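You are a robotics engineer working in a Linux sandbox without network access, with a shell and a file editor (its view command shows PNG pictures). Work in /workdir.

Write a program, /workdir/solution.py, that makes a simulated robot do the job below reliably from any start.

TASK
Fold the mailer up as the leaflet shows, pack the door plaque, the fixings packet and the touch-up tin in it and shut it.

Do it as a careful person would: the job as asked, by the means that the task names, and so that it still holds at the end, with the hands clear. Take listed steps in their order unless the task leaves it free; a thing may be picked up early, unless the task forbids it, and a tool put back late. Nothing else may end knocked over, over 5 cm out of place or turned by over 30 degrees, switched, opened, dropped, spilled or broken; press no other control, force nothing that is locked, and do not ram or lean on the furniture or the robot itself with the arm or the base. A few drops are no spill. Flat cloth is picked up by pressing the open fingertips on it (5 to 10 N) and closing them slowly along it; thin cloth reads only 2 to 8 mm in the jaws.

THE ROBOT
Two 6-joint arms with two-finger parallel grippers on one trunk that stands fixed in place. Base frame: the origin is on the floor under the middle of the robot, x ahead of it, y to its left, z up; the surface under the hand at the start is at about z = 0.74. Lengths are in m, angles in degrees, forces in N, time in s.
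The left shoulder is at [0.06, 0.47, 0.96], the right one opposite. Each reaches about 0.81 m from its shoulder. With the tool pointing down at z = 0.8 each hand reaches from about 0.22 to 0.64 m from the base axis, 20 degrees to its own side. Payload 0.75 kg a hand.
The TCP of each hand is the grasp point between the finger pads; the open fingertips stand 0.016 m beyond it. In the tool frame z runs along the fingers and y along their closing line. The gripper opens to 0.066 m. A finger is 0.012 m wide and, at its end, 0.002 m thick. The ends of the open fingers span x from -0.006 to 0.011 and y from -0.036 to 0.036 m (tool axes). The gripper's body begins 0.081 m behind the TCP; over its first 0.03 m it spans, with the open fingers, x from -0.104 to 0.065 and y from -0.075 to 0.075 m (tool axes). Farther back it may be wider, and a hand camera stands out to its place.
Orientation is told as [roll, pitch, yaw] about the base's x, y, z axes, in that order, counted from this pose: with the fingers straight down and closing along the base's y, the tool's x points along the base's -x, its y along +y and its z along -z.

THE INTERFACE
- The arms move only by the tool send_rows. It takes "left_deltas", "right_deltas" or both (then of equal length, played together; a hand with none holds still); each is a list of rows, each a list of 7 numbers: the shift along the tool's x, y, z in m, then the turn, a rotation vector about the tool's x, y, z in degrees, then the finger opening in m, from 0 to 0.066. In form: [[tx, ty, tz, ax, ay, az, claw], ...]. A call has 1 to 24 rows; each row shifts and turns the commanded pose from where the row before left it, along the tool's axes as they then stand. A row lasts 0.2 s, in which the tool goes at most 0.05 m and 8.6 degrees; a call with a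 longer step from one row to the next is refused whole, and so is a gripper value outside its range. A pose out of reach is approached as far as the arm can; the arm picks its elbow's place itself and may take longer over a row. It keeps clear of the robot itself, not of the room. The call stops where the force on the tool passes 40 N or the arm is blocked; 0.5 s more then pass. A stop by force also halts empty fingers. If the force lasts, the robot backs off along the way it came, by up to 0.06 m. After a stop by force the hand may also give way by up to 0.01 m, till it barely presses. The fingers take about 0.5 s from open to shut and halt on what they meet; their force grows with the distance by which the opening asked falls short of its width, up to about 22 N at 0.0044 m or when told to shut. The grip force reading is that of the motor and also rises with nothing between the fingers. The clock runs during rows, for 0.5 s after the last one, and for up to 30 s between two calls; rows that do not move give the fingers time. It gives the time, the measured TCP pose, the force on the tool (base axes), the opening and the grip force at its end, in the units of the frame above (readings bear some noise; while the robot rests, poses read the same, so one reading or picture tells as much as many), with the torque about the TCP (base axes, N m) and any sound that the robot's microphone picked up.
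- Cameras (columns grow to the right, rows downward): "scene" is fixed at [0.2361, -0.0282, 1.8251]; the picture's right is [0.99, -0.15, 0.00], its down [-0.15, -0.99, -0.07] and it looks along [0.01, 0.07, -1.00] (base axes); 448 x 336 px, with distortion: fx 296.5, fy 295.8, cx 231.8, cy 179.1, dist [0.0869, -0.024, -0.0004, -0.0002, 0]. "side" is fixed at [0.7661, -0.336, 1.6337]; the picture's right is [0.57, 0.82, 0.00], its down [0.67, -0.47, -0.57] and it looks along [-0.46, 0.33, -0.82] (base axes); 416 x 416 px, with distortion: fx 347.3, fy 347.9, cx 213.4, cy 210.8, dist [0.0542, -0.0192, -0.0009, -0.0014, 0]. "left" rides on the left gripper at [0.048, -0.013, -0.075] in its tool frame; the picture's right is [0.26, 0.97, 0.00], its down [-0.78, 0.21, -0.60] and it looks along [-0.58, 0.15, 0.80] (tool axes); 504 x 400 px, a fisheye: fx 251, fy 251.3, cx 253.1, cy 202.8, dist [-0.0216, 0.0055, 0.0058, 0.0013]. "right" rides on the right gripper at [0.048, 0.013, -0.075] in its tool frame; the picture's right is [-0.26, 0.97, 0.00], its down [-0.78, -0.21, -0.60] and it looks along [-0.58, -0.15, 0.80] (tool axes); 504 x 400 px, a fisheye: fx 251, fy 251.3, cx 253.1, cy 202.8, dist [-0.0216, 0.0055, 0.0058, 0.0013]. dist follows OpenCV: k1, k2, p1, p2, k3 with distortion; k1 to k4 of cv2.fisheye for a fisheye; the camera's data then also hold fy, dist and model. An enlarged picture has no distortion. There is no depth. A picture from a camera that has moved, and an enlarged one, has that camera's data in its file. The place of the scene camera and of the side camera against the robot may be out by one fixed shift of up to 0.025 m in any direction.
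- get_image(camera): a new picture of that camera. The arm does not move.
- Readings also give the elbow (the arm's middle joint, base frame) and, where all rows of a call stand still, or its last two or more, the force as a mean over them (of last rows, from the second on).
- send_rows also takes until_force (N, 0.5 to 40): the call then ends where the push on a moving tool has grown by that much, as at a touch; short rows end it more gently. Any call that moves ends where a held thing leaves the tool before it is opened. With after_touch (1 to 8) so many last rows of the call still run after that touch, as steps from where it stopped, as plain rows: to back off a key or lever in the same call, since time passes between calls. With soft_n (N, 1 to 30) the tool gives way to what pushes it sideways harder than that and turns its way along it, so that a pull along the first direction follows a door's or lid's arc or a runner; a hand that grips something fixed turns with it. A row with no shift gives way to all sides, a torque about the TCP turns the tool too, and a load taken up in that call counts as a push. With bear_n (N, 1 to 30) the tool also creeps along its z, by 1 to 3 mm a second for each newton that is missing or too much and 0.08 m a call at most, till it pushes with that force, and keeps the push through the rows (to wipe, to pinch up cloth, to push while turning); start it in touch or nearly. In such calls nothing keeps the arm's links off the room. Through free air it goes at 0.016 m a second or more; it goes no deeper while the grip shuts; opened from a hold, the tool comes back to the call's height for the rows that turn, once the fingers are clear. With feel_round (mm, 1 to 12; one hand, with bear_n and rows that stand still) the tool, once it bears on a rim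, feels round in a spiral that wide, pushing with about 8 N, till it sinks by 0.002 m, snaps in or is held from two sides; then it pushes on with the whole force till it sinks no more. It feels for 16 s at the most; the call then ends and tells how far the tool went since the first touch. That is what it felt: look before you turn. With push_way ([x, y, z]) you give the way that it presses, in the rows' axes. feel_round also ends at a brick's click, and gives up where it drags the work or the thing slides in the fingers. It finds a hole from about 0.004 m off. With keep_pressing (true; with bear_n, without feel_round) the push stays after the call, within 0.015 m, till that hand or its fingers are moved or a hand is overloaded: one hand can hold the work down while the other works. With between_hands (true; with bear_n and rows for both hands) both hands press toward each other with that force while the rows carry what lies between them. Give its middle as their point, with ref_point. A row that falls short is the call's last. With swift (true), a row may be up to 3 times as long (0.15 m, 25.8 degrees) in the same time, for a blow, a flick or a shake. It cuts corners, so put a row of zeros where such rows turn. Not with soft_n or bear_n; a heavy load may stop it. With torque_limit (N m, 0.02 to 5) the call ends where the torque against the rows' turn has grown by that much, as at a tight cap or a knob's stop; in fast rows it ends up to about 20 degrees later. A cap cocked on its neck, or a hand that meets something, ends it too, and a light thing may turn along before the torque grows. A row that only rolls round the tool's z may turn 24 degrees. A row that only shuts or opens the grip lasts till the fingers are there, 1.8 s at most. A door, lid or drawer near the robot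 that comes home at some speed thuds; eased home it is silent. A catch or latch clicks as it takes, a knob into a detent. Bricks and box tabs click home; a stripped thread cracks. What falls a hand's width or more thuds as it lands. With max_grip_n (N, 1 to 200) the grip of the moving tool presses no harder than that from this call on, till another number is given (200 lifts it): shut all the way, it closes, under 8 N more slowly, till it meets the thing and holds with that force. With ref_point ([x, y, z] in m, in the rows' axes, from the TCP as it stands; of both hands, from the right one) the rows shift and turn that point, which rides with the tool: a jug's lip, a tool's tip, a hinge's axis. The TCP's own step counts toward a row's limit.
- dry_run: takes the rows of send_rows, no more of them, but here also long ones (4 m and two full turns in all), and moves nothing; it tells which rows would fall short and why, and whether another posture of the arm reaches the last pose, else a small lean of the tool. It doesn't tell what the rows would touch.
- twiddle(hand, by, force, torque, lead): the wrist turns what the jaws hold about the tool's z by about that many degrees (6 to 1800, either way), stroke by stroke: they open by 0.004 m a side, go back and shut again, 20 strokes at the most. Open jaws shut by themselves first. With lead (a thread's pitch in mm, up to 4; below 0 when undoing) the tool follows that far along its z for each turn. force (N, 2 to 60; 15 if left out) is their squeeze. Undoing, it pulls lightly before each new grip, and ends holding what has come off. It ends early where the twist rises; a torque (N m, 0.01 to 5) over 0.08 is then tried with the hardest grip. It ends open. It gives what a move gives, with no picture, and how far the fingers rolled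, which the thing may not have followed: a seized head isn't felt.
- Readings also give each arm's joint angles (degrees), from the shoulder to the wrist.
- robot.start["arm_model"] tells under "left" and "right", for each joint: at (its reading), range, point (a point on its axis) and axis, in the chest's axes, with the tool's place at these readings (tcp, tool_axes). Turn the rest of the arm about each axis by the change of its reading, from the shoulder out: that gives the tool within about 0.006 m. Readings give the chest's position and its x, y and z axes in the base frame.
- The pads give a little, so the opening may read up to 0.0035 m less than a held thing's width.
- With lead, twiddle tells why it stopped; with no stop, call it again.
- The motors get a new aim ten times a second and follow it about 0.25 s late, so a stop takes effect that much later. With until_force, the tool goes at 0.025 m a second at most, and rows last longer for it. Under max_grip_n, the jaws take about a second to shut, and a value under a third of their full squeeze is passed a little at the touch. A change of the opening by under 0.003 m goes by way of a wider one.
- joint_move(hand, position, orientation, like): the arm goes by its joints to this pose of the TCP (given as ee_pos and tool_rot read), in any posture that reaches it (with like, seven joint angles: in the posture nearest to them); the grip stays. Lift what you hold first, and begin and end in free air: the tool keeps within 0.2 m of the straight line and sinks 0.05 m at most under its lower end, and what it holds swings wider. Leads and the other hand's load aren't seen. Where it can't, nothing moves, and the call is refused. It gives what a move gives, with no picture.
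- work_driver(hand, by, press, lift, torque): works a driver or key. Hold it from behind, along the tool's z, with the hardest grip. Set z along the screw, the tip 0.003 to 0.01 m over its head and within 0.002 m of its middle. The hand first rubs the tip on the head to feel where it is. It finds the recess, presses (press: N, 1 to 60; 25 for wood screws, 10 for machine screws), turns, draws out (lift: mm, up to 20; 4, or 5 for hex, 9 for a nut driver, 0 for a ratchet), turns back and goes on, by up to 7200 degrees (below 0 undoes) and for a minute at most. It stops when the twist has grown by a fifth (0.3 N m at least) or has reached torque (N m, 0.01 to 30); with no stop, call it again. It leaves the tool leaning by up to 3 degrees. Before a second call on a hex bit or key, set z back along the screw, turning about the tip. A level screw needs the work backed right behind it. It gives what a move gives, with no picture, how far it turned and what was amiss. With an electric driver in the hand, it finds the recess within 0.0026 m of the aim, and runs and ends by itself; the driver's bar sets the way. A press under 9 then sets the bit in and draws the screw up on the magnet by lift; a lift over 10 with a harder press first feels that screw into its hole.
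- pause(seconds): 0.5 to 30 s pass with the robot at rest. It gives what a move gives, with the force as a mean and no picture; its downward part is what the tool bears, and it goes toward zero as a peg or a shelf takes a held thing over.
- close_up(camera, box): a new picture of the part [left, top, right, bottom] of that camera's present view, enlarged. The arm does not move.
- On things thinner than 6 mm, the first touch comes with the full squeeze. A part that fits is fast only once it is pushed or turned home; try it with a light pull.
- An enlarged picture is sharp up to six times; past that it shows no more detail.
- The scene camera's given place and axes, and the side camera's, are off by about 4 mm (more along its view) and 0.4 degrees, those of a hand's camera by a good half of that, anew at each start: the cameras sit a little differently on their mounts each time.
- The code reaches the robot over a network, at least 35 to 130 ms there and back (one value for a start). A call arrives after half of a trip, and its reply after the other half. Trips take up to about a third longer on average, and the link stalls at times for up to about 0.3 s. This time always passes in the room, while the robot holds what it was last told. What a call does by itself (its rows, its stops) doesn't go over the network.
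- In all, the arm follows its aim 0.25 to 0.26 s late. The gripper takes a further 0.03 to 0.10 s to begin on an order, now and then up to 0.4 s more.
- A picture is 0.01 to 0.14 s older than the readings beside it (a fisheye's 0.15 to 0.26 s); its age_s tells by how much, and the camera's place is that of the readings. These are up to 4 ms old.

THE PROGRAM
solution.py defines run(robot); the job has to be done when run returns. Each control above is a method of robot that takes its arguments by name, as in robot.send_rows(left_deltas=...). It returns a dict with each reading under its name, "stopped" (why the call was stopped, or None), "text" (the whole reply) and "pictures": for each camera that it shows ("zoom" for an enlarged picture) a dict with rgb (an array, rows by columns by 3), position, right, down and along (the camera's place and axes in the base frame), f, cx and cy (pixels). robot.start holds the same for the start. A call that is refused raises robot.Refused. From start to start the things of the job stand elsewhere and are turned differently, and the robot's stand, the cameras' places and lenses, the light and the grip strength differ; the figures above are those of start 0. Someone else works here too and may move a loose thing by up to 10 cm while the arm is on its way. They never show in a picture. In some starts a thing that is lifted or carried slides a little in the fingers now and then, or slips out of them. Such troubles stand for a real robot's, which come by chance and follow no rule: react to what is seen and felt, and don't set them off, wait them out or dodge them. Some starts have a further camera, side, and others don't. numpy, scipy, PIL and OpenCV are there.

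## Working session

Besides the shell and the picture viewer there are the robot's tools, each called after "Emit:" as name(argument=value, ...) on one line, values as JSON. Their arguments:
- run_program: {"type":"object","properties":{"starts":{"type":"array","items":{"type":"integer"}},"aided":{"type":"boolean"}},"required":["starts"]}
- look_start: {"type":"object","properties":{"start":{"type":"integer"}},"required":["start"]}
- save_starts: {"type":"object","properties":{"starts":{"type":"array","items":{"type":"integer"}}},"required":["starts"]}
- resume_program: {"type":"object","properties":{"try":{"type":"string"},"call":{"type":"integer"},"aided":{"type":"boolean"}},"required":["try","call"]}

Start 0 reads:
time: 0.0
left_ee_pos: [0.3623, 0.2085, 1.0449]
left_tool_rot: [0.4, 0.5, -0.2]
left_wrist_force: [-0.3, -0.1, -0.5]
left_torque: [-0.04, -0.05, -0.02]
left_opening: 0.0661
left_gripper_force: 0.1
left_joint angles: [40.8, 8.2, 0.0, 82.5, 0.1, 89.9, 40.6]
left_elbow: [0.1386, 0.404, 1.2475]
right_ee_pos: [0.2724, -0.0993, 1.0635]
right_tool_rot: [-0.6, 0.3, 0.1]
right_wrist_force: [-0.5, 0.3, 1.3]
right_torque: [-0.1, 0.04, 0.0]
right_opening: 0.0658
right_gripper_force: 0.1
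right_joint angles: [60.2, 14.1, 0.0, 70.8, 0.0, 95.8, 60.0]
right_elbow: [0.1245, -0.3555, 1.238]
chest position: [-0.0001, -0.0001, 0.9599]
chest axes: [[1.0, -0.0002, 0.0], [0.0002, 1.0, 0.0], [0.0, 0.0, 1.0]]
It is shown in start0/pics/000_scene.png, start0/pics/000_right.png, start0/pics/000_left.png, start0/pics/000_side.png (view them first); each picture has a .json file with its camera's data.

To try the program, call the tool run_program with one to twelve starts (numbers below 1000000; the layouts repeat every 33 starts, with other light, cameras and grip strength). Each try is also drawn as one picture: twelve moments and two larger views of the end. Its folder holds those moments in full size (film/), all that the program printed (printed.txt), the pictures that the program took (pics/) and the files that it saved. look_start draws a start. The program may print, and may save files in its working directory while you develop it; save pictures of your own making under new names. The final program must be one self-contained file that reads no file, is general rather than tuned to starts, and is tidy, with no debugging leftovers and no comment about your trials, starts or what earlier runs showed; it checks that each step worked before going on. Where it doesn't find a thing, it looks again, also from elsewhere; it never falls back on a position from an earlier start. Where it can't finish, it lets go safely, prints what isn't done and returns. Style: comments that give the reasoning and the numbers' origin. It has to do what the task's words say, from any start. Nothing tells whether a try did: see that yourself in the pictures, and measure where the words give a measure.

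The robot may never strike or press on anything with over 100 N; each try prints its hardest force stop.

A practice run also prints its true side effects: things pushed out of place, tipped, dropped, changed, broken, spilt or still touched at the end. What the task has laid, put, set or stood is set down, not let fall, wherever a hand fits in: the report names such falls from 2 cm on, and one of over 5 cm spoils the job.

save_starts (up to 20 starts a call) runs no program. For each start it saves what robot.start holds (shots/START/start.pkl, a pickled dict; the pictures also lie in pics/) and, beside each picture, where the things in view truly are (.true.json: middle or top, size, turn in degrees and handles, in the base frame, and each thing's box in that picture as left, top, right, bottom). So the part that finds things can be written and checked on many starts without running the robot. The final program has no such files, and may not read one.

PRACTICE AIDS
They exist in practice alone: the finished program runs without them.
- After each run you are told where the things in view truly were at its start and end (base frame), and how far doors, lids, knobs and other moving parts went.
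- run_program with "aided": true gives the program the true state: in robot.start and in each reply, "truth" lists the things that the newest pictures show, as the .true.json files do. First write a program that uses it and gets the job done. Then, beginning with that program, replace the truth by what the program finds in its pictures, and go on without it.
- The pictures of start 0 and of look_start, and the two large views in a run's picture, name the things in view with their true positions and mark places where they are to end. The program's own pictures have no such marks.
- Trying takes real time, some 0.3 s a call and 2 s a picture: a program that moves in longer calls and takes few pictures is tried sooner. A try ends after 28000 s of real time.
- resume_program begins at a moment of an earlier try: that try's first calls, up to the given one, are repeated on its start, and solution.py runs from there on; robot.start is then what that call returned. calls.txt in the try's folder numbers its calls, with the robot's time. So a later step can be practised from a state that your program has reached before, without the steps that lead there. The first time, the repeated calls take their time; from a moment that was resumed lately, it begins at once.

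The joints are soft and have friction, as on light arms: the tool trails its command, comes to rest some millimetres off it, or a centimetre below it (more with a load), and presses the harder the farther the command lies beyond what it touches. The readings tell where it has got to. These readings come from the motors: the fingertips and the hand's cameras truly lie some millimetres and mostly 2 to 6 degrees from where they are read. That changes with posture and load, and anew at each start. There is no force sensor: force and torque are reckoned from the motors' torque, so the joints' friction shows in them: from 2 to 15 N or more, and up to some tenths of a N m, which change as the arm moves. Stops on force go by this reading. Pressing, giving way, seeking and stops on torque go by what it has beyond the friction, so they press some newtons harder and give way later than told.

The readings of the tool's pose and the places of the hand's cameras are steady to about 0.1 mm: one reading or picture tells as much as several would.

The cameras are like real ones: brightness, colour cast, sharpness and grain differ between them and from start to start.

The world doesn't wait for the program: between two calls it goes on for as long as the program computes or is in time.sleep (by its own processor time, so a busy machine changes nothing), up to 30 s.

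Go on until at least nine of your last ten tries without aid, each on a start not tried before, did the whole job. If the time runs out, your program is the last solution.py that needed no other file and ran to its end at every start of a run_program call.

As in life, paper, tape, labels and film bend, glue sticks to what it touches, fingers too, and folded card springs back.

```bash
cd /workdir; ls -laR . | head -60; cat start0/pics/*.json; nproc; free -g; python3 -c "import cv2, scipy, numpy; print(cv2.__version__, scipy.__version__, numpy.__version__)"; pip list 2>/dev/null
```

```text
.:
total 16
drwxr-xr-x  4 agent agent 4096 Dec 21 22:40 .
drwxr-xr-x 22 root  root  4096 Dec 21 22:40 ..
drwxr-xr-x  2 agent agent 4096 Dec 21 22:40 pics
drwxr-xr-x  3 agent agent 4096 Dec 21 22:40 start0

./pics:
total 8
drwxr-xr-x 2 agent agent 4096 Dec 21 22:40 .
drwxr-xr-x 4 agent agent 4096 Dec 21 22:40 ..

./start0:
total 12
drwxr-xr-x 3 agent agent 4096 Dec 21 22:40 .
drwxr-xr-x 4 agent agent 4096 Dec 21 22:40 ..
drwxr-xr-x 2 agent agent 4096 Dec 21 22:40 pics

./start0/pics:
total 1032
drwxr-xr-x 2 agent agent   4096 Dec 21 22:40 .
drwxr-xr-x 3 agent agent   4096 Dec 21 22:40 ..
-rw-r--r-- 1 agent agent    273 Jan  1  1970 000_left.json
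-rw-r--r-- 1 agent agent 262310 Jan  1  1970 000_left.png
-rw-r--r-- 1 agent agent    277 Jan  1  1970 000_right.json
-rw-r--r-- 1 agent agent 287879 Jan  1  1970 000_right.png
-rw-r--r-- 1 agent agent    278 Jan  1  1970 000_scene.json
-rw-r--r-- 1 agent agent 217518 Jan  1  1970 000_scene.png
-rw-r--r-- 1 agent agent    277 Jan  1  1970 000_side.json
-rw-r--r-- 1 agent agent 250114 Jan  1  1970 000_side.png
{"position": [0.3143, 0.1958, 1.1203], "right": [-0.2556, 0.9667, 0.0093], "down": [0.781, 0.2007, 0.5914], "along": [0.5699, 0.1584, -0.8063], "f": 251.0, "cx": 253.1, "cy": 202.8, "fy": 251.3, "dist": [-0.0216, 0.0055, 0.0058, 0.0013], "model": "fisheye", "age_s": 0.226}{"position": [0.2248, -0.0852, 1.1382], "right": [0.2526, 0.9675, -0.0119], "down": [0.7803, -0.1964, 0.5938], "along": [0.5722, -0.1592, -0.8045], "f": 251.0, "cx": 253.1, "cy": 202.8, "fy": 251.3, "dist": [-0.0216, 0.0055, 0.0058, 0.0013], "model": "fisheye", "age_s": 0.231}{"position": [0.2361, -0.0282, 1.8251], "right": [0.9892, -0.1467, 0.0], "down": [-0.1463, -0.9866, -0.0719], "along": [0.0105, 0.0711, -0.9974], "f": 296.5, "cx": 231.8, "cy": 179.1, "fy": 295.8, "dist": [0.0869, -0.024, -0.0004, -0.0002, 0], "model": "radial", "age_s": 0.096}{"position": [0.7661, -0.336, 1.6337], "right": [0.5747, 0.8184, 0.0], "down": [0.6742, -0.4735, -0.5667], "along": [-0.4638, 0.3257, -0.8239], "f": 347.3, "cx": 213.4, "cy": 210.8, "fy": 347.9, "dist": [0.0542, -0.0192, -0.0009, -0.0014, 0], "model": "radial", "age_s": 0.089}2
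               total        used        free      shared  buff/cache   available
Mem:               3           0           3           0           0           3
Swap:              0           0           0
4.12.0 1.16.1 2.3.5
```

View /workdir/start0/pics/000_scene.png

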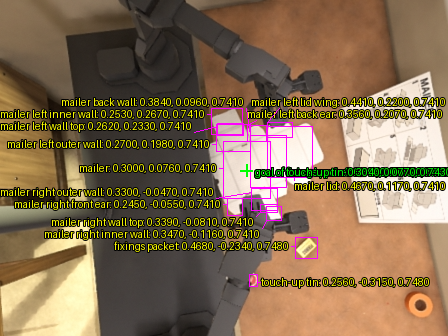

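View /workdir/start0/pics/000_right.png

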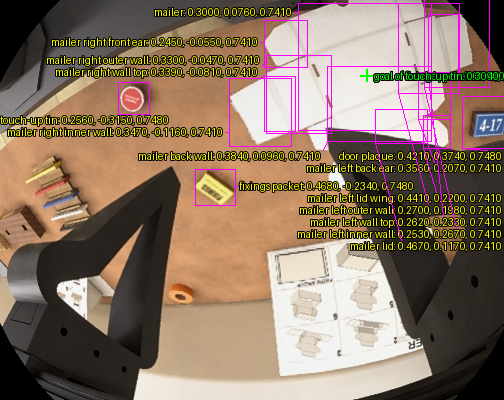

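View /workdir/start0/pics/000_left.png

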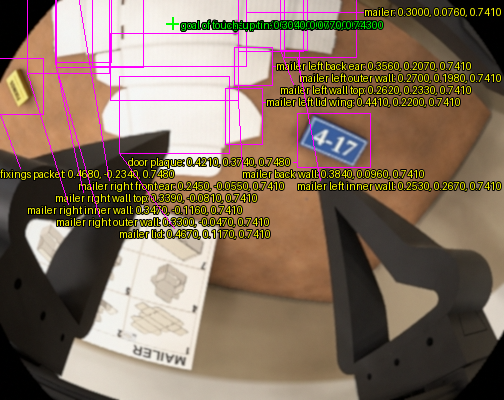

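View /workdir/start0/pics/000_side.png

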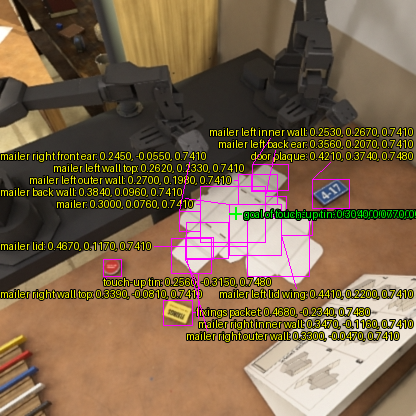

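Emit:
save_starts(starts=[0,1,2,3,4,5,6,7,8,9,10,11,12,13,14,15,16,17,18,19])

```text
shots/0: start.pkl, pics/000_scene.true.json, pics/000_right.true.json, pics/000_left.true.json, pics/000_side.true.json
shots/1: start.pkl, pics/000_scene.true.json, pics/000_right.true.json, pics/000_left.true.json, pics/000_side.true.json
shots/2: start.pkl, pics/000_scene.true.json, pics/000_right.true.json, pics/000_left.true.json, pics/000_side.true.json
shots/3: start.pkl, pics/000_scene.true.json, pics/000_right.true.json, pics/000_left.true.json, pics/000_side.true.json
shots/4: start.pkl, pics/000_scene.true.json, pics/000_right.true.json, pics/000_left.true.json, pics/000_side.true.json
shots/5: start.pkl, pics/000_scene.true.json, pics/000_right.true.json, pics/000_left.true.json, pics/000_side.true.json
shots/6: start.pkl, pics/000_scene.true.json, pics/000_right.true.json, pics/000_left.true.json, pics/000_side.true.json
shots/7: start.pkl, pics/000_scene.true.json, pics/000_right.true.json, pics/000_left.true.json, pics/000_side.true.json
shots/8: start.pkl, pics/000_scene.true.json, pics/000_right.true.json, pics/000_left.true.json, pics/000_side.true.json
shots/9: start.pkl, pics/000_scene.true.json, pics/000_right.true.json, pics/000_left.true.json, pics/000_side.true.json
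shots/10: start.pkl, pics/000_scene.true.json, pics/000_right.true.json, pics/000_left.true.json, pics/000_side.true.json
shots/11: start.pkl, pics/000_scene.true.json, pics/000_right.true.json, pics/000_left.true.json, pics/000_side.true.json
shots/12: start.pkl, pics/000_scene.true.json, pics/000_right.true.json, pics/000_left.true.json, pics/000_side.true.json
shots/13: start.pkl, pics/000_scene.true.json, pics/000_right.true.json, pics/000_left.true.json, pics/000_side.true.json
shots/14: start.pkl, pics/000_scene.true.json, pics/000_right.true.json, pics/000_left.true.json, pics/000_side.true.json
shots/15: start.pkl, pics/000_scene.true.json, pics/000_right.true.json, pics/000_left.true.json, pics/000_side.true.json
shots/16: start.pkl, pics/000_scene.true.json, pics/000_right.true.json, pics/000_left.true.json, pics/000_side.true.json
shots/17: start.pkl, pics/000_scene.true.json, pics/000_right.true.json, pics/000_left.true.json, pics/000_side.true.json
shots/18: start.pkl, pics/000_scene.true.json, pics/000_right.true.json, pics/000_left.true.json, pics/000_side.true.json
shots/19: start.pkl, pics/000_scene.true.json, pics/000_right.true.json, pics/000_left.true.json, pics/000_side.true.json
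```

```bash
cd /workdir; ls shots/0 shots/0/pics; cat shots/0/pics/000_scene.true.json; echo; cat shots/0/pics/000_right.true.json; echo; python3 -c "
import pickle
d=pickle.load(open('shots/0/start.pkl','rb'))
for k,v in d.items():
    if k=='pictures':
        for c,p in v.items(): print(c,{a:(b if a!='rgb' else b.shape) for a,b in p.items()})
    else: print(k,':',v)
"
```

```text
shots/0:
pics
start.pkl

shots/0/pics:
000_left.json
000_left.png
000_left.true.json
000_right.json
000_right.png
000_right.true.json
000_scene.json
000_scene.png
000_scene.true.json
000_side.json
000_side.png
000_side.true.json
{"time_s": 0.0, "things": [{"name": "mailer", "centre": [0.3, 0.076, 0.741], "size": [0.186, 0.108, 0.003], "yaw": -76.0, "tilt": 0, "foot_top_z": [0.74, 0.743], "box": [223, 141, 270, 198]}, {"name": "door plaque", "centre": [0.421, 0.374, 0.748], "size": [0.11, 0.055, 0.016], "yaw": 89.0, "tilt": 0, "foot_top_z": [0.74, 0.756]}, {"name": "mailer inside", "top": [0.304, 0.077, 0.743], "size": [0.142, 0.081], "yaw": -76.0}, {"name": "fixings packet", "centre": [0.468, -0.234, 0.748], "size": [0.065, 0.04, 0.016], "yaw": -146.0, "tilt": 0, "foot_top_z": [0.74, 0.756], "box": [295, 237, 317, 258]}, {"name": "touch-up tin", "centre": [0.256, -0.315, 0.748], "size": [0.046, 0.046, 0.016], "yaw": 53.0, "tilt": 0, "foot_top_z": [0.74, 0.756], "box": [249, 274, 257, 286]}, {"name": "mailer left back ear", "centre": [0.356, 0.207, 0.741], "handles": [[0.348, 0.223, 0.741]], "moves": "turns", "axis": [0.97, 0.24, 0.0], "pivot": [0.363, 0.184, 0.741], "now": 0.0, "shut_open": [90.0, 0.0], "box": [247, 125, 266, 141]}, {"name": "mailer left lid wing", "centre": [0.441, 0.22, 0.741], "handles": [[0.446, 0.245, 0.741]], "moves": "turns", "axis": [0.97, 0.24, 0.0], "pivot": [0.445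, 0.196, 0.741], "now": 0.0, "shut_open": [90.0, 0.0], "box": [267, 122, 292, 137]}, {"name": "mailer left outer wall", "centre": [0.27, 0.198, 0.741], "moves": "turns", "axis": [0.97, 0.24, 0.0], "pivot": [0.278, 0.166, 0.741], "now": -0.0, "shut_open": [90.0, 0.0], "box": [216, 124, 250, 151]}, {"name": "mailer left wall top", "centre": [0.262, 0.233, 0.741], "moves": "turns", "axis": [0.97, 0.24, 0.0], "pivot": [0.262, 0.229, 0.741], "now": 0.0, "shut_open": [90.0, 0.0], "box": [217, 123, 243, 135]}, {"name": "mailer back wall", "centre": [0.384, 0.096, 0.741], "moves": "turns", "axis": [0.24, -0.97, 0.0], "pivot": [0.353, 0.089, 0.741], "now": -0.0, "shut_open": [90.0, 0.0], "box": [250, 135, 286, 187]}, {"name": "mailer right front ear", "centre": [0.245, -0.055, 0.741], "handles": [[0.253, -0.072, 0.741]], "moves": "turns", "axis": [-0.97, -0.24, 0.0], "pivot": [0.237, -0.032, 0.741], "now": -0.0, "shut_open": [90.0, 0.0], "box": [227, 198, 242, 215]}, {"name": "mailer left inner wall", "centre": [0.253, 0.267, 0.741], "handles": [[0.247, 0.291, 0.741]], "moves": "turns", "axis": [0.97, 0.24, 0.0], "pivot": [0.261, 0.236, 0.741], "now": 0.0, "shut_open": [90.0, 0.0], "box": [211, 108, 242, 134]}, {"name": "mailer right wall top", "centre": [0.339, -0.081, 0.741], "moves": "turns", "axis": [-0.97, -0.24, 0.0], "pivot": [0.338, -0.078, 0.741], "now": 0.0, "shut_open": [90.0, 0.0], "box": [260, 204, 277, 212]}, {"name": "mailer right inner wall", "centre": [0.347, -0.116, 0.741], "handles": [[0.353, -0.139, 0.741]], "moves": "turns", "axis": [-0.97, -0.24, 0.0], "pivot": [0.34, -0.085, 0.741], "now": 0.0, "shut_open": [90.0, 0.0], "box": [266, 206, 281, 220]}, {"name": "mailer right outer wall", "centre": [0.33, -0.047, 0.741], "moves": "turns", "axis": [-0.97, -0.24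, 0.0], "pivot": [0.323, -0.015, 0.741], "now": -0.0, "shut_open": [90.0, 0.0], "box": [251, 188, 277, 210]}, {"name": "mailer lid", "centre": [0.467, 0.117, 0.741], "moves": "turns", "axis": [0.24, -0.97, 0.0], "pivot": [0.416, 0.104, 0.741], "now": -0.0, "shut_open": [90.0, 0.0], "box": [267, 126, 312, 177]}]}
{"time_s": 0.0, "things": [{"name": "mailer", "centre": [0.3, 0.076, 0.741], "size": [0.186, 0.108, 0.003], "yaw": -76.0, "tilt": 0, "foot_top_z": [0.74, 0.743], "box": [298, 3, 431, 130]}, {"name": "door plaque", "centre": [0.421, 0.374, 0.748], "size": [0.11, 0.055, 0.016], "yaw": 89.0, "tilt": 0, "foot_top_z": [0.74, 0.756], "box": [462, 96, 512, 148]}, {"name": "mailer inside", "top": [0.304, 0.077, 0.743], "size": [0.142, 0.081], "yaw": -76.0}, {"name": "fixings packet", "centre": [0.468, -0.234, 0.748], "size": [0.065, 0.04, 0.016], "yaw": -146.0, "tilt": 0, "foot_top_z": [0.74, 0.756], "box": [195, 169, 235, 205]}, {"name": "touch-up tin", "centre": [0.256, -0.315, 0.748], "size": [0.046, 0.046, 0.016], "yaw": 53.0, "tilt": 0, "foot_top_z": [0.74, 0.756], "box": [118, 82, 149, 114]}, {"name": "mailer left back ear", "centre": [0.356, 0.207, 0.741], "handles": [[0.348, 0.223, 0.741]], "moves": "turns", "axis": [0.97, 0.24, 0.0], "pivot": [0.363, 0.184, 0.741], "now": 0.0, "shut_open": [90.0, 0.0], "box": [418, 72, 450, 119]}, {"name": "mailer left lid wing", "centre": [0.441, 0.22, 0.741], "handles": [[0.446, 0.245, 0.741]], "moves": "turns", "axis": [0.97, 0.24, 0.0], "pivot": [0.445, 0.196, 0.741], "now": 0.0, "shut_open": [90.0, 0.0], "box": [423, 115, 450, 148]}, {"name": "mailer left outer wall", "centre": [0.27, 0.198, 0.741], "moves": "turns", "axis": [0.97, 0.24, 0.0], "pivot": [0.278, 0.166, 0.741], "now": -0.0, "shut_open": [90.0, 0.0], "box": [398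, 3, 459, 93]}, {"name": "mailer left wall top", "centre": [0.262, 0.233, 0.741], "moves": "turns", "axis": [0.97, 0.24, 0.0], "pivot": [0.262, 0.229, 0.741], "now": 0.0, "shut_open": [90.0, 0.0], "box": [428, 14, 458, 76]}, {"name": "mailer back wall", "centre": [0.384, 0.096, 0.741], "moves": "turns", "axis": [0.24, -0.97, 0.0], "pivot": [0.353, 0.089, 0.741], "now": -0.0, "shut_open": [90.0, 0.0], "box": [327, 66, 431, 141]}, {"name": "mailer right front ear", "centre": [0.245, -0.055, 0.741], "handles": [[0.253, -0.072, 0.741]], "moves": "turns", "axis": [-0.97, -0.24, 0.0], "pivot": [0.237, -0.032, 0.741], "now": -0.0, "shut_open": [90.0, 0.0], "box": [264, 20, 307, 67]}, {"name": "mailer left inner wall", "centre": [0.253, 0.267, 0.741], "handles": [[0.247, 0.291, 0.741]], "moves": "turns", "axis": [0.97, 0.24, 0.0], "pivot": [0.261, 0.236, 0.741], "now": 0.0, "shut_open": [90.0, 0.0], "box": [424, -4, 489, 87]}, {"name": "mailer right wall top", "centre": [0.339, -0.081, 0.741], "moves": "turns", "axis": [-0.97, -0.24, 0.0], "pivot": [0.338, -0.078, 0.741], "now": 0.0, "shut_open": [90.0, 0.0], "box": [264, 76, 295, 131]}, {"name": "mailer right inner wall", "centre": [0.347, -0.116, 0.741], "handles": [[0.353, -0.139, 0.741]], "moves": "turns", "axis": [-0.97, -0.24, 0.0], "pivot": [0.34, -0.085, 0.741], "now": 0.0, "shut_open": [90.0, 0.0], "box": [229, 78, 291, 146]}, {"name": "mailer right outer wall", "centre": [0.33, -0.047, 0.741], "moves": "turns", "axis": [-0.97, -0.24, 0.0], "pivot": [0.323, -0.015, 0.741], "now": -0.0, "shut_open": [90.0, 0.0], "box": [266, 55, 331, 133]}, {"name": "mailer lid", "centre": [0.467, 0.117, 0.741], "moves": "turns", "axis": [0.24, -0.97, 0.0], "pivot": [0.416, 0.104, 0.741], "now": -0.0, "shut_open": [90.0, 0.0], "box": [375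, 109, 427, 143]}]}
stopped : None
text : time: 0.0
left_ee_pos: [0.3623, 0.2085, 1.0449]
left_tool_rot: [0.4, 0.5, -0.2]
left_wrist_force: [-0.3, -0.1, -0.5]
left_torque: [-0.04, -0.05, -0.02]
left_opening: 0.0661
left_gripper_force: 0.1
left_joint angles: [40.8, 8.2, 0.0, 82.5, 0.1, 89.9, 40.6]
left_elbow: [0.1386, 0.404, 1.2475]
right_ee_pos: [0.2724, -0.0993, 1.0635]
right_tool_rot: [-0.6, 0.3, 0.1]
right_wrist_force: [-0.5, 0.3, 1.3]
right_torque: [-0.1, 0.04, 0.0]
right_opening: 0.0658
right_gripper_force: 0.1
right_joint angles: [60.2, 14.1, 0.0, 70.8, 0.0, 95.8, 60.0]
right_elbow: [0.1245, -0.3555, 1.238]
chest position: [-0.0001, -0.0001, 0.9599]
chest axes: [[1.0, -0.0002, 0.0], [0.0002, 1.0, 0.0], [0.0, 0.0, 1.0]]
time : 0.0
left_ee_pos : [0.3623, 0.2085, 1.0449]
left_tool_rot : [0.4, 0.5, -0.2]
left_wrist_force : [-0.3, -0.1, -0.5]
left_torque : [-0.04, -0.05, -0.02]
left_opening : 0.0661
left_gripper_force : 0.1
left_joint angles : [40.8, 8.2, 0.0, 82.5, 0.1, 89.9, 40.6]
left_elbow : [0.1386, 0.404, 1.2475]
right_ee_pos : [0.2724, -0.0993, 1.0635]
right_tool_rot : [-0.6, 0.3, 0.1]
right_wrist_force : [-0.5, 0.3, 1.3]
right_torque : [-0.1, 0.04, 0.0]
right_opening : 0.0658
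right_gripper_force : 0.1
right_joint angles : [60.2, 14.1, 0.0, 70.8, 0.0, 95.8, 60.0]
right_elbow : [0.1245, -0.3555, 1.238]
chest position : [-0.0001, -0.0001, 0.9599]
chest axes : [[1.0, -0.0002, 0.0], [0.0002, 1.0, 0.0], [0.0, 0.0, 1.0]]
scene {'position': array([ 0.2361, -0.0282,  1.8251]), 'right': array([ 0.9892, -0.1467,  0.    ]), 'down': array([-0.1463, -0.9866, -0.0719]), 'along': array([ 0.0105,  0.0711, -0.9974]), 'f': 296.5, 'cx': 231.8, 'cy': 179.1, 'fy': 295.8, 'dist': array([ 0.0869, -0.024 , -0.0004, -0.0002,  0.    ]), 'model': 'radial', 'age_s': 0.096, 'rgb': (336, 448, 3)}
right {'position': array([ 0.2248, -0.0852,  1.1382]), 'right': array([ 0.2526,  0.9675, -0.0119]), 'down': array([ 0.7803, -0.1964,  0.5938]), 'along': array([ 0.5722, -0.1592, -0.8045]), 'f': 251.0, 'cx': 253.1, 'cy': 202.8, 'fy': 251.3, 'dist': array([-0.0216,  0.0055,  0.0058,  0.0013]), 'model': 'fisheye', 'age_s': 0.231, 'rgb': (400, 504, 3)}
left {'position': array([0.3143, 0.1958, 1.1203]), 'right': array([-0.2556,  0.9667,  0.0093]), 'down': array([0.781 , 0.2007, 0.5914]), 'along': array([ 0.5699,  0.1584, -0.8063]), 'f': 251.0, 'cx': 253.1, 'cy': 202.8, 'fy': 251.3, 'dist': array([-0.0216,  0.0055,  0.0058,  0.0013]), 'model': 'fisheye', 'age_s': 0.226, 'rgb': (400, 504, 3)}
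side {'position': array([ 0.7661, -0.336 ,  1.6337]), 'right': array([0.5747, 0.8184, 0.    ]), 'down': array([ 0.6742, -0.4735, -0.5667]), 'along': array([-0.4638,  0.3257, -0.8239]), 'f': 347.3, 'cx': 213.4, 'cy': 210.8, 'fy': 347.9, 'dist': array([ 0.0542, -0.0192, -0.0009, -0.0014,  0.    ]), 'model': 'radial', 'age_s': 0.089, 'rgb': (416, 416, 3)}
arm_model : {'left': {'at': [40.8, 8.23, 0.0, 82.47, 0.05, 89.94, 40.61], 'range': [[-175.0, 175.0], [-104.0, 70.0], [0.0, 0.0], [2.0, 178.0], [-175.0, 175.0], [-105.0, 126.0], [-175.0, 175.0]], 'point': [[0.06, 0.47, -0.048], [0.06, 0.47, 0.0], [0.06, 0.47, 0.0], [0.1371, 0.4034, 0.2884], [0.2885, 0.2728, 0.286], [0.3642, 0.2074, 0.2847], [0.3633, 0.2081, 0.18]], 'axis': [[0.0, 0.0, -1.0], [0.6534, 0.757, 0.0], [0.0, 0.0, 0.0], [0.6534, 0.757, 0.0], [-0.757, 0.6533, 0.0121], [0.6534, 0.757, -0.0009], [0.009, -0.0066, 0.9999]], 'slides': [False, False, False, False, False, False, False], 'tcp': [0.3625, 0.2088, 0.085], 'tool_axes': [[-1.0, 0.0024, 0.0083], [0.0025, 1.0, 0.0066], [-0.0082, 0.0066, -0.9999]]}, 'right': {'at': [60.19, 14.11, 0.0, 70.79, 0.02, 95.85, 60.05], 'range': [[-175.0, 175.0], [-104.0, 70.0], [0.0, 0.0], [2.0, 178.0], [-175.0, 175.0], [-105.0, 126.0], [-175.0, 175.0]], 'point': [[0.06, -0.47, -0.0481], [0.06, -0.47, 0.0], [0.06, -0.47, 0.0], [0.1251, -0.3564, 0.2764], [0.2241, -0.1836, 0.2942], [0.2736, -0.0972, 0.3031], [0.2729, -0.0983, 0.1984]], 'axis': [[0.0, 0.0, 1.0], [-0.8677, 0.4971, 0.0], [0.0, 0.0, 0.0], [-0.8677, 0.4971, 0.0], [0.4951, 0.8643, 0.0889], [-0.8677, 0.4971, 0.0003], [-0.0068, -0.0112, -0.9999]], 'slides': [False, False, False, False, False, False, False], 'tcp': [0.2723, -0.0994, 0.1034], 'tool_axes': [[-1.0, -0.0017, 0.006], [-0.0018, 0.9999, -0.0112], [-0.006, -0.0112, -0.9999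]]}}
```

Emit:
save_starts(starts=[20,21,22,23,24,25,26,27,28,29,30,31,32,33,34,35])

```text
shots/20: start.pkl, pics/000_scene.true.json, pics/000_right.true.json, pics/000_left.true.json, pics/000_side.true.json
shots/21: start.pkl, pics/000_scene.true.json, pics/000_right.true.json, pics/000_left.true.json, pics/000_side.true.json
shots/22: start.pkl, pics/000_scene.true.json, pics/000_right.true.json, pics/000_left.true.json, pics/000_side.true.json
shots/23: start.pkl, pics/000_scene.true.json, pics/000_right.true.json, pics/000_left.true.json, pics/000_side.true.json
shots/24: start.pkl, pics/000_scene.true.json, pics/000_right.true.json, pics/000_left.true.json, pics/000_side.true.json
shots/25: start.pkl, pics/000_scene.true.json, pics/000_right.true.json, pics/000_left.true.json, pics/000_side.true.json
shots/26: start.pkl, pics/000_scene.true.json, pics/000_right.true.json, pics/000_left.true.json, pics/000_side.true.json
shots/27: start.pkl, pics/000_scene.true.json, pics/000_right.true.json, pics/000_left.true.json, pics/000_side.true.json
shots/28: start.pkl, pics/000_scene.true.json, pics/000_right.true.json, pics/000_left.true.json, pics/000_side.true.json
shots/29: start.pkl, pics/000_scene.true.json, pics/000_right.true.json, pics/000_left.true.json, pics/000_side.true.json
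shots/30: start.pkl, pics/000_scene.true.json, pics/000_right.true.json, pics/000_left.true.json, pics/000_side.true.json
shots/31: start.pkl, pics/000_scene.true.json, pics/000_right.true.json, pics/000_left.true.json, pics/000_side.true.json
shots/32: start.pkl, pics/000_scene.true.json, pics/000_right.true.json, pics/000_left.true.json, pics/000_side.true.json
shots/33: start.pkl, pics/000_scene.true.json, pics/000_right.true.json, pics/000_left.true.json, pics/000_side.true.json
shots/34: start.pkl, pics/000_scene.true.json, pics/000_right.true.json, pics/000_left.true.json, pics/000_side.true.json
shots/35: start.pkl, pics/000_scene.true.json, pics/000_right.true.json, pics/000_left.true.json, pics/000_side.true.json
```

```bash
cd /workdir; mkdir -p tools view; cat > tools/summ.py <<'E'
import json,glob,pickle,numpy as np
for s in range(36):
    T={}
    for f in glob.glob(f'shots/{s}/pics/*.true.json'):
        for t in json.load(open(f))['things']: T[t['name']]=t
    d=pickle.load(open(f'shots/{s}/start.pkl','rb'))
    m=T['mailer']
    out=f"{s:2d} M {m['centre']} {m['size']} {m['yaw']} "
    for n in ['door plaque','fixings packet','touch-up tin']:
        t=T.get(n)
        out+= f"| {n[:4]} {t['centre'][:2]} {t['size']} {t['yaw']}" if t else '| none'
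    print(out, [k for k in d['pictures']], d['chest position'])
    if s==0: names=set()
    names|=set(T)
print(sorted(names))
E
python3 tools/summ.py
python3 -c "
from PIL import Image
for cam,n in (('scene',12),):
  for k in range(3):
    ims=[Image.open(f'shots/{s}/pics/000_{cam}.png') for s in range(12*k,12*k+12)]
    W=Image.new('RGB',(448*4,336*3))
    for i,im in enumerate(ims): W.paste(im.resize((448,336)),(448*(i%4),336*(i//4)))
    W.save(f'view/scenes{k}.png'); print([im.size for im in ims])
"
```

```text
 0 M [0.3, 0.076, 0.741] [0.186, 0.108, 0.003] -76.0 | door [0.421, 0.374] [0.11, 0.055, 0.016] 89.0| fixi [0.468, -0.234] [0.065, 0.04, 0.016] -146.0| touc [0.256, -0.315] [0.046, 0.046, 0.016] 53.0 ['scene', 'right', 'left', 'side'] [-0.0001, -0.0001, 0.9599]
 1 M [0.383, -0.05, 0.741] [0.186, 0.108, 0.003] -109.0 | door [0.424, 0.266] [0.11, 0.055, 0.016] 150.0| fixi [0.599, -0.337] [0.065, 0.04, 0.016] 40.0| touc [0.461, -0.292] [0.046, 0.046, 0.016] 168.0 ['scene', 'right', 'left', 'side'] [0.0002, 0.0001, 0.9599]
 2 M [0.341, -0.007, 0.741] [0.186, 0.108, 0.003] -122.0 | door [0.405, 0.362] [0.11, 0.055, 0.016] -95.0| fixi [0.349, -0.301] [0.065, 0.04, 0.016] -12.0| touc [0.465, -0.303] [0.046, 0.046, 0.016] -112.0 ['scene', 'right', 'left', 'side'] [-0.0, -0.0, 0.9597]
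 3 M [0.31, -0.024, 0.741] [0.186, 0.108, 0.003] -67.0 | door [0.455, 0.358] [0.11, 0.055, 0.016] -46.0| fixi [0.566, -0.276] [0.065, 0.04, 0.016] -33.0| touc [0.415, -0.314] [0.046, 0.046, 0.016] -36.0 ['scene', 'right', 'left', 'side'] [0.0001, 0.0, 0.96]
 4 M [0.271, -0.022, 0.741] [0.186, 0.108, 0.003] -90.0 | door [0.577, 0.314] [0.11, 0.055, 0.016] 75.0| fixi [0.375, -0.393] [0.065, 0.04, 0.016] 36.0| touc [0.541, -0.231] [0.046, 0.046, 0.016] -26.0 ['scene', 'right', 'left', 'side'] [0.0001, -0.0001, 0.9602]
 5 M [0.265, -0.021, 0.741] [0.186, 0.108, 0.003] -77.0 | door [0.301, 0.376] [0.11, 0.055, 0.016] 155.0| fixi [0.289, -0.426] [0.065, 0.04, 0.016] -122.0| touc [0.353, -0.333] [0.046, 0.046, 0.016] -156.0 ['scene', 'right', 'left', 'side'] [-0.0001, 0.0001, 0.9599]
 6 M [0.322, -0.033, 0.741] [0.186, 0.108, 0.003] -63.0 | door [0.334, 0.364] [0.11, 0.055, 0.016] -43.0| fixi [0.528, -0.239] [0.065, 0.04, 0.016] -66.0| touc [0.571, -0.356] [0.046, 0.046, 0.016] -69.0 ['scene', 'right', 'left', 'side'] [-0.0001, 0.0001, 0.96]
 7 M [0.28, -0.018, 0.741] [0.186, 0.108, 0.003] -79.0 | door [0.461, 0.282] [0.11, 0.055, 0.016] 5.0| fixi [0.263, -0.335] [0.065, 0.04, 0.016] 150.0| touc [0.466, -0.322] [0.046, 0.046, 0.016] -9.0 ['scene', 'right', 'left', 'side'] [0.0002, 0.0, 0.96]
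 8 M [0.289, -0.03, 0.741] [0.186, 0.108, 0.003] -78.0 | door [0.52, 0.224] [0.11, 0.055, 0.016] 157.0| fixi [0.575, -0.38] [0.065, 0.04, 0.016] 175.0| touc [0.463, -0.189] [0.046, 0.046, 0.016] 29.0 ['scene', 'right', 'left', 'side'] [0.0001, 0.0, 0.9599]
 9 M [0.313, 0.031, 0.741] [0.186, 0.108, 0.003] -60.0 | door [0.442, 0.286] [0.11, 0.055, 0.016] -54.0| fixi [0.285, -0.203] [0.065, 0.04, 0.016] 90.0| touc [0.42, -0.276] [0.046, 0.046, 0.016] -68.0 ['scene', 'right', 'left', 'side'] [0.0001, -0.0, 0.96]
10 M [0.328, -0.115, 0.741] [0.186, 0.108, 0.003] -88.0 | door [0.421, 0.436] [0.11, 0.055, 0.016] -98.0| fixi [0.547, -0.313] [0.065, 0.04, 0.016] 139.0| touc [0.393, -0.452] [0.046, 0.046, 0.016] 2.0 ['scene', 'right', 'left', 'side'] [0.0, 0.0, 0.9602]
11 M [0.345, -0.019, 0.741] [0.186, 0.108, 0.003] -53.0 | door [0.494, 0.315] [0.11, 0.055, 0.016] 75.0| fixi [0.593, -0.265] [0.065, 0.04, 0.016] -158.0| touc [0.377, -0.338] [0.046, 0.046, 0.016] -39.0 ['scene', 'right', 'left', 'side'] [-0.0002, -0.0001, 0.9599]
12 M [0.299, -0.043, 0.741] [0.186, 0.108, 0.003] -107.0 | door [0.526, 0.261] [0.11, 0.055, 0.016] -25.0| fixi [0.487, -0.368] [0.065, 0.04, 0.016] 53.0| touc [0.381, -0.275] [0.046, 0.046, 0.016] 39.0 ['scene', 'right', 'left', 'side'] [-0.0001, -0.0001, 0.96]
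13 M [0.296, -0.059, 0.741] [0.186, 0.108, 0.003] -70.0 | door [0.328, 0.351] [0.11, 0.055, 0.016] 98.0| fixi [0.34, -0.402] [0.065, 0.04, 0.016] 178.0| touc [0.418, -0.345] [0.046, 0.046, 0.016] 165.0 ['scene', 'right', 'left', 'side'] [-0.0002, -0.0, 0.96]
14 M [0.278, 0.001, 0.741] [0.186, 0.108, 0.003] -83.0 | door [0.465, 0.377] [0.11, 0.055, 0.016] 162.0| fixi [0.541, -0.153] [0.065, 0.04, 0.016] 17.0| touc [0.436, -0.398] [0.046, 0.046, 0.016] 71.0 ['scene', 'right', 'left', 'side'] [-0.0, 0.0, 0.96]
15 M [0.339, 0.04, 0.741] [0.186, 0.108, 0.003] -73.0 | door [0.372, 0.342] [0.11, 0.055, 0.016] -175.0| fixi [0.551, -0.226] [0.065, 0.04, 0.016] -176.0| touc [0.285, -0.321] [0.046, 0.046, 0.016] 10.0 ['scene', 'right', 'left', 'side'] [-0.0002, 0.0, 0.9599]
16 M [0.334, -0.074, 0.741] [0.186, 0.108, 0.003] -113.0 | door [0.453, 0.284] [0.11, 0.055, 0.016] 144.0| fixi [0.378, -0.303] [0.065, 0.04, 0.016] 30.0| touc [0.542, -0.332] [0.046, 0.046, 0.016] -131.0 ['scene', 'right', 'left', 'side'] [-0.0001, -0.0001, 0.9601]
17 M [0.341, -0.031, 0.741] [0.186, 0.108, 0.003] -83.0 | door [0.524, 0.259] [0.11, 0.055, 0.016] 60.0| fixi [0.558, -0.198] [0.065, 0.04, 0.016] -167.0| touc [0.342, -0.34] [0.046, 0.046, 0.016] -84.0 ['scene', 'right', 'left', 'side'] [-0.0001, -0.0, 0.96]
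18 M [0.293, -0.061, 0.741] [0.186, 0.108, 0.003] -81.0 | door [0.53, 0.253] [0.11, 0.055, 0.016] -119.0| fixi [0.553, -0.357] [0.065, 0.04, 0.016] 67.0| touc [0.473, -0.274] [0.046, 0.046, 0.016] -152.0 ['scene', 'right', 'left', 'side'] [0.0001, -0.0001, 0.9601]
19 M [0.327, -0.017, 0.741] [0.186, 0.108, 0.003] -81.0 | door [0.316, 0.343] [0.11, 0.055, 0.016] -10.0| fixi [0.513, -0.4] [0.065, 0.04, 0.016] 160.0| touc [0.359, -0.322] [0.046, 0.046, 0.016] -46.0 ['scene', 'right', 'left', 'side'] [-0.0001, 0.0001, 0.9599]
20 M [0.325, 0.062, 0.741] [0.186, 0.108, 0.003] -53.0 | door [0.357, 0.449] [0.11, 0.055, 0.016] -171.0| fixi [0.449, -0.22] [0.065, 0.04, 0.016] 122.0| touc [0.585, -0.254] [0.046, 0.046, 0.016] 109.0 ['scene', 'right', 'left', 'side'] [-0.0001, -0.0, 0.9601]
21 M [0.363, -0.061, 0.741] [0.186, 0.108, 0.003] -80.0 | door [0.5, 0.388] [0.11, 0.055, 0.016] -175.0| fixi [0.42, -0.396] [0.065, 0.04, 0.016] -138.0| touc [0.492, -0.23] [0.046, 0.046, 0.016] -13.0 ['scene', 'right', 'left', 'side'] [-0.0, 0.0002, 0.9602]
22 M [0.39, 0.137, 0.742] [0.186, 0.108, 0.003] -88.0 | door [0.461, 0.417] [0.11, 0.055, 0.016] 144.0| fixi [0.317, -0.137] [0.065, 0.04, 0.016] -17.0| touc [0.597, -0.042] [0.046, 0.046, 0.016] 175.0 ['scene', 'right', 'left', 'side'] [-0.0001, -0.0, 0.96]
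23 M [0.343, 0.055, 0.741] [0.186, 0.108, 0.003] -70.0 | door [0.423, 0.394] [0.11, 0.055, 0.016] -95.0| fixi [0.412, -0.266] [0.065, 0.04, 0.016] -80.0| touc [0.584, -0.224] [0.046, 0.046, 0.016] 46.0 ['scene', 'right', 'left', 'side'] [-0.0002, -0.0001, 0.9598]
24 M [0.306, -0.056, 0.741] [0.186, 0.108, 0.003] -101.0 | door [0.477, 0.269] [0.11, 0.055, 0.016] -107.0| fixi [0.535, -0.277] [0.065, 0.04, 0.016] -35.0| touc [0.42, -0.306] [0.046, 0.046, 0.016] -118.0 ['scene', 'right', 'left', 'side'] [0.0, 0.0001, 0.9599]
25 M [0.281, 0.027, 0.741] [0.186, 0.108, 0.003] -82.0 | door [0.38, 0.452] [0.11, 0.055, 0.016] -97.0| fixi [0.432, -0.277] [0.065, 0.04, 0.016] -108.0| touc [0.537, -0.217] [0.046, 0.046, 0.016] 80.0 ['scene', 'right', 'left', 'side'] [0.0, 0.0002, 0.9601]
26 M [0.322, 0.036, 0.741] [0.186, 0.108, 0.003] -66.0 | door [0.384, 0.334] [0.11, 0.055, 0.016] 120.0| fixi [0.281, -0.389] [0.065, 0.04, 0.016] 15.0| touc [0.369, -0.292] [0.046, 0.046, 0.016] 132.0 ['scene', 'right', 'left', 'side'] [-0.0, -0.0001, 0.96]
27 M [0.324, -0.002, 0.741] [0.186, 0.108, 0.003] -87.0 | door [0.3, 0.336] [0.11, 0.055, 0.016] 127.0| fixi [0.381, -0.291] [0.065, 0.04, 0.016] 132.0| touc [0.486, -0.314] [0.046, 0.046, 0.016] -162.0 ['scene', 'right', 'left', 'side'] [-0.0, -0.0, 0.9602]
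28 M [0.34, 0.017, 0.741] [0.186, 0.108, 0.003] -53.0 | door [0.458, 0.372] [0.11, 0.055, 0.016] 145.0| fixi [0.447, -0.291] [0.065, 0.04, 0.016] -122.0| touc [0.351, -0.233] [0.046, 0.046, 0.016] 139.0 ['scene', 'right', 'left', 'side'] [-0.0001, -0.0001, 0.96]
29 M [0.312, -0.074, 0.741] [0.186, 0.108, 0.003] -89.0 | door [0.319, 0.377] [0.11, 0.055, 0.016] 171.0| fixi [0.433, -0.427] [0.065, 0.04, 0.016] -67.0| touc [0.504, -0.27] [0.046, 0.046, 0.016] 61.0 ['scene', 'right', 'left', 'side'] [0.0, 0.0001, 0.9601]
30 M [0.356, -0.012, 0.741] [0.186, 0.108, 0.003] -80.0 | door [0.379, 0.424] [0.11, 0.055, 0.016] 151.0| fixi [0.566, -0.168] [0.065, 0.04, 0.016] -155.0| touc [0.46, -0.358] [0.046, 0.046, 0.016] 175.0 ['scene', 'right', 'left', 'side'] [0.0001, -0.0, 0.9599]
31 M [0.298, -0.017, 0.741] [0.186, 0.108, 0.003] -104.0 | door [0.433, 0.394] [0.11, 0.055, 0.016] -149.0| fixi [0.399, -0.238] [0.065, 0.04, 0.016] 16.0| touc [0.497, -0.404] [0.046, 0.046, 0.016] -79.0 ['scene', 'right', 'left', 'side'] [0.0, -0.0, 0.9599]
32 M [0.313, -0.057, 0.741] [0.186, 0.108, 0.003] -106.0 | door [0.528, 0.261] [0.11, 0.055, 0.016] 44.0| fixi [0.576, -0.285] [0.065, 0.04, 0.016] -131.0| touc [0.615, -0.366] [0.046, 0.046, 0.016] 178.0 ['scene', 'right', 'left', 'side'] [0.0, -0.0001, 0.9599]
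33 M [0.3, 0.076, 0.741] [0.186, 0.108, 0.003] -76.0 | door [0.421, 0.374] [0.11, 0.055, 0.016] 89.0| fixi [0.468, -0.234] [0.065, 0.04, 0.016] -146.0| touc [0.256, -0.315] [0.046, 0.046, 0.016] 53.0 ['scene', 'right', 'left', 'side'] [-0.0001, -0.0, 0.9599]
34 M [0.383, -0.05, 0.741] [0.186, 0.108, 0.003] -109.0 | door [0.424, 0.266] [0.11, 0.055, 0.016] 150.0| fixi [0.599, -0.337] [0.065, 0.04, 0.016] 40.0| touc [0.461, -0.292] [0.046, 0.046, 0.016] 168.0 ['scene', 'right', 'left', 'side'] [-0.0002, -0.0001, 0.9599]
35 M [0.341, -0.007, 0.741] [0.186, 0.108, 0.003] -122.0 | door [0.405, 0.362] [0.11, 0.055, 0.016] -95.0| fixi [0.349, -0.301] [0.065, 0.04, 0.016] -12.0| touc [0.465, -0.303] [0.046, 0.046, 0.016] -112.0 ['scene', 'right', 'left', 'side'] [0.0001, -0.0001, 0.96]
['door plaque', 'fixings packet', 'mailer', 'mailer back wall', 'mailer front wall', 'mailer inside', 'mailer left back ear', 'mailer left front ear', 'mailer left inner wall', 'mailer left lid wing', 'mailer left outer wall', 'mailer left wall top', 'mailer lid', 'mailer right back ear', 'mailer right front ear', 'mailer right inner wall', 'mailer right lid wing', 'mailer right outer wall', 'mailer right wall top', 'mailer tuck flap', 'touch-up tin']
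[(448, 336), (448, 336), (448, 336), (448, 336), (448, 336), (448, 336), (448, 336), (448, 336), (448, 336), (448, 336), (448, 336), (448, 336)]
[(448, 336), (448, 336), (448, 336), (448, 336), (448, 336), (448, 336), (448, 336), (448, 336), (448, 336), (448, 336), (448, 336), (448, 336)]
[(448, 336), (448, 336), (448, 336), (448, 336), (448, 336), (448, 336), (448, 336), (448, 336), (448, 336), (448, 336), (448, 336), (448, 336)]
```

View /workdir/view/scenes0.png

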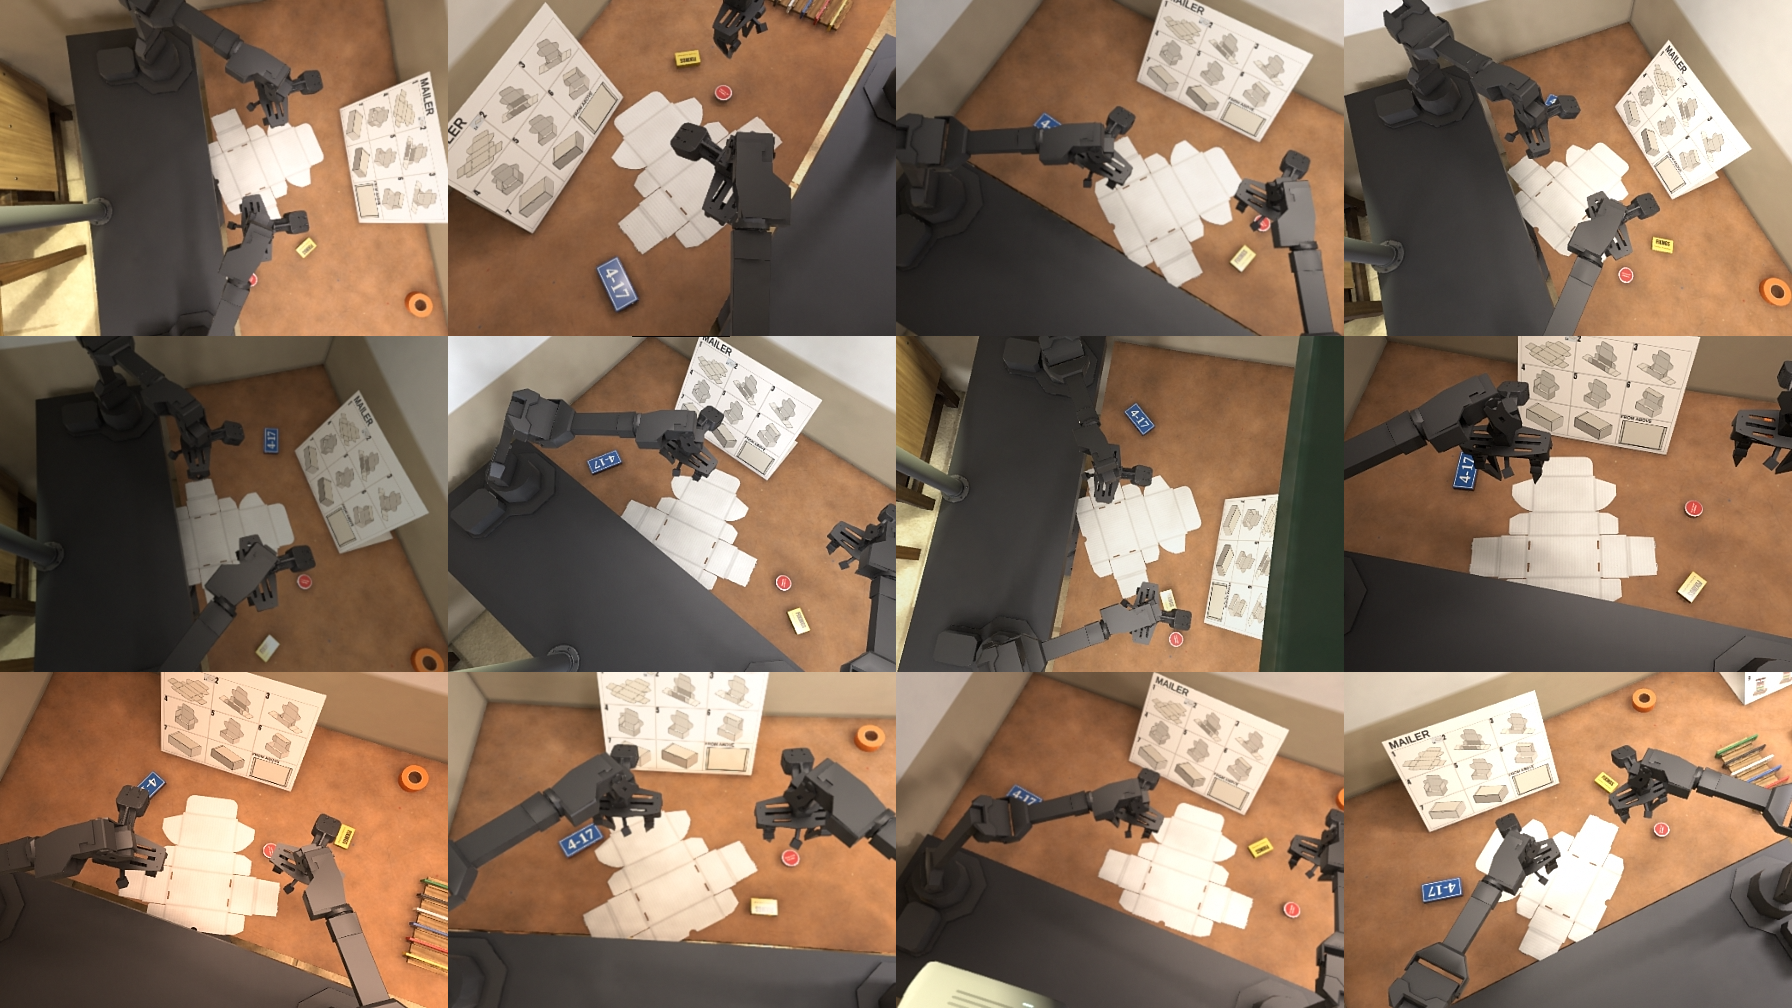

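```bash
cd /workdir; cat > solution.py <<'E'
import numpy as np
from PIL import Image
def run(robot):
    print([m for m in dir(robot) if not m.startswith('_')])
    for t in robot.start.get('truth',[]): print(t)
    r=robot.close_up(camera='scene', box=[260,0,420,140])
    print(r['text']); print({k:v for k,v in r['pictures']['zoom'].items() if k!='rgb'}, r['pictures']['zoom']['rgb'].shape)
    r=robot.close_up(camera='scene', box=[260,20,340,80])
    r=robot.close_up(camera='scene', box=[320,20,400,80])
    r=robot.close_up(camera='scene', box=[260,60,340,120])
    r=robot.close_up(camera='scene', box=[320,60,400,130])
    r=robot.close_up(camera='scene', box=[110,110,330,280])
    r=robot.get_image(camera='right')
    print(r['text'], r.keys())
E
```

```text
(no output)
```

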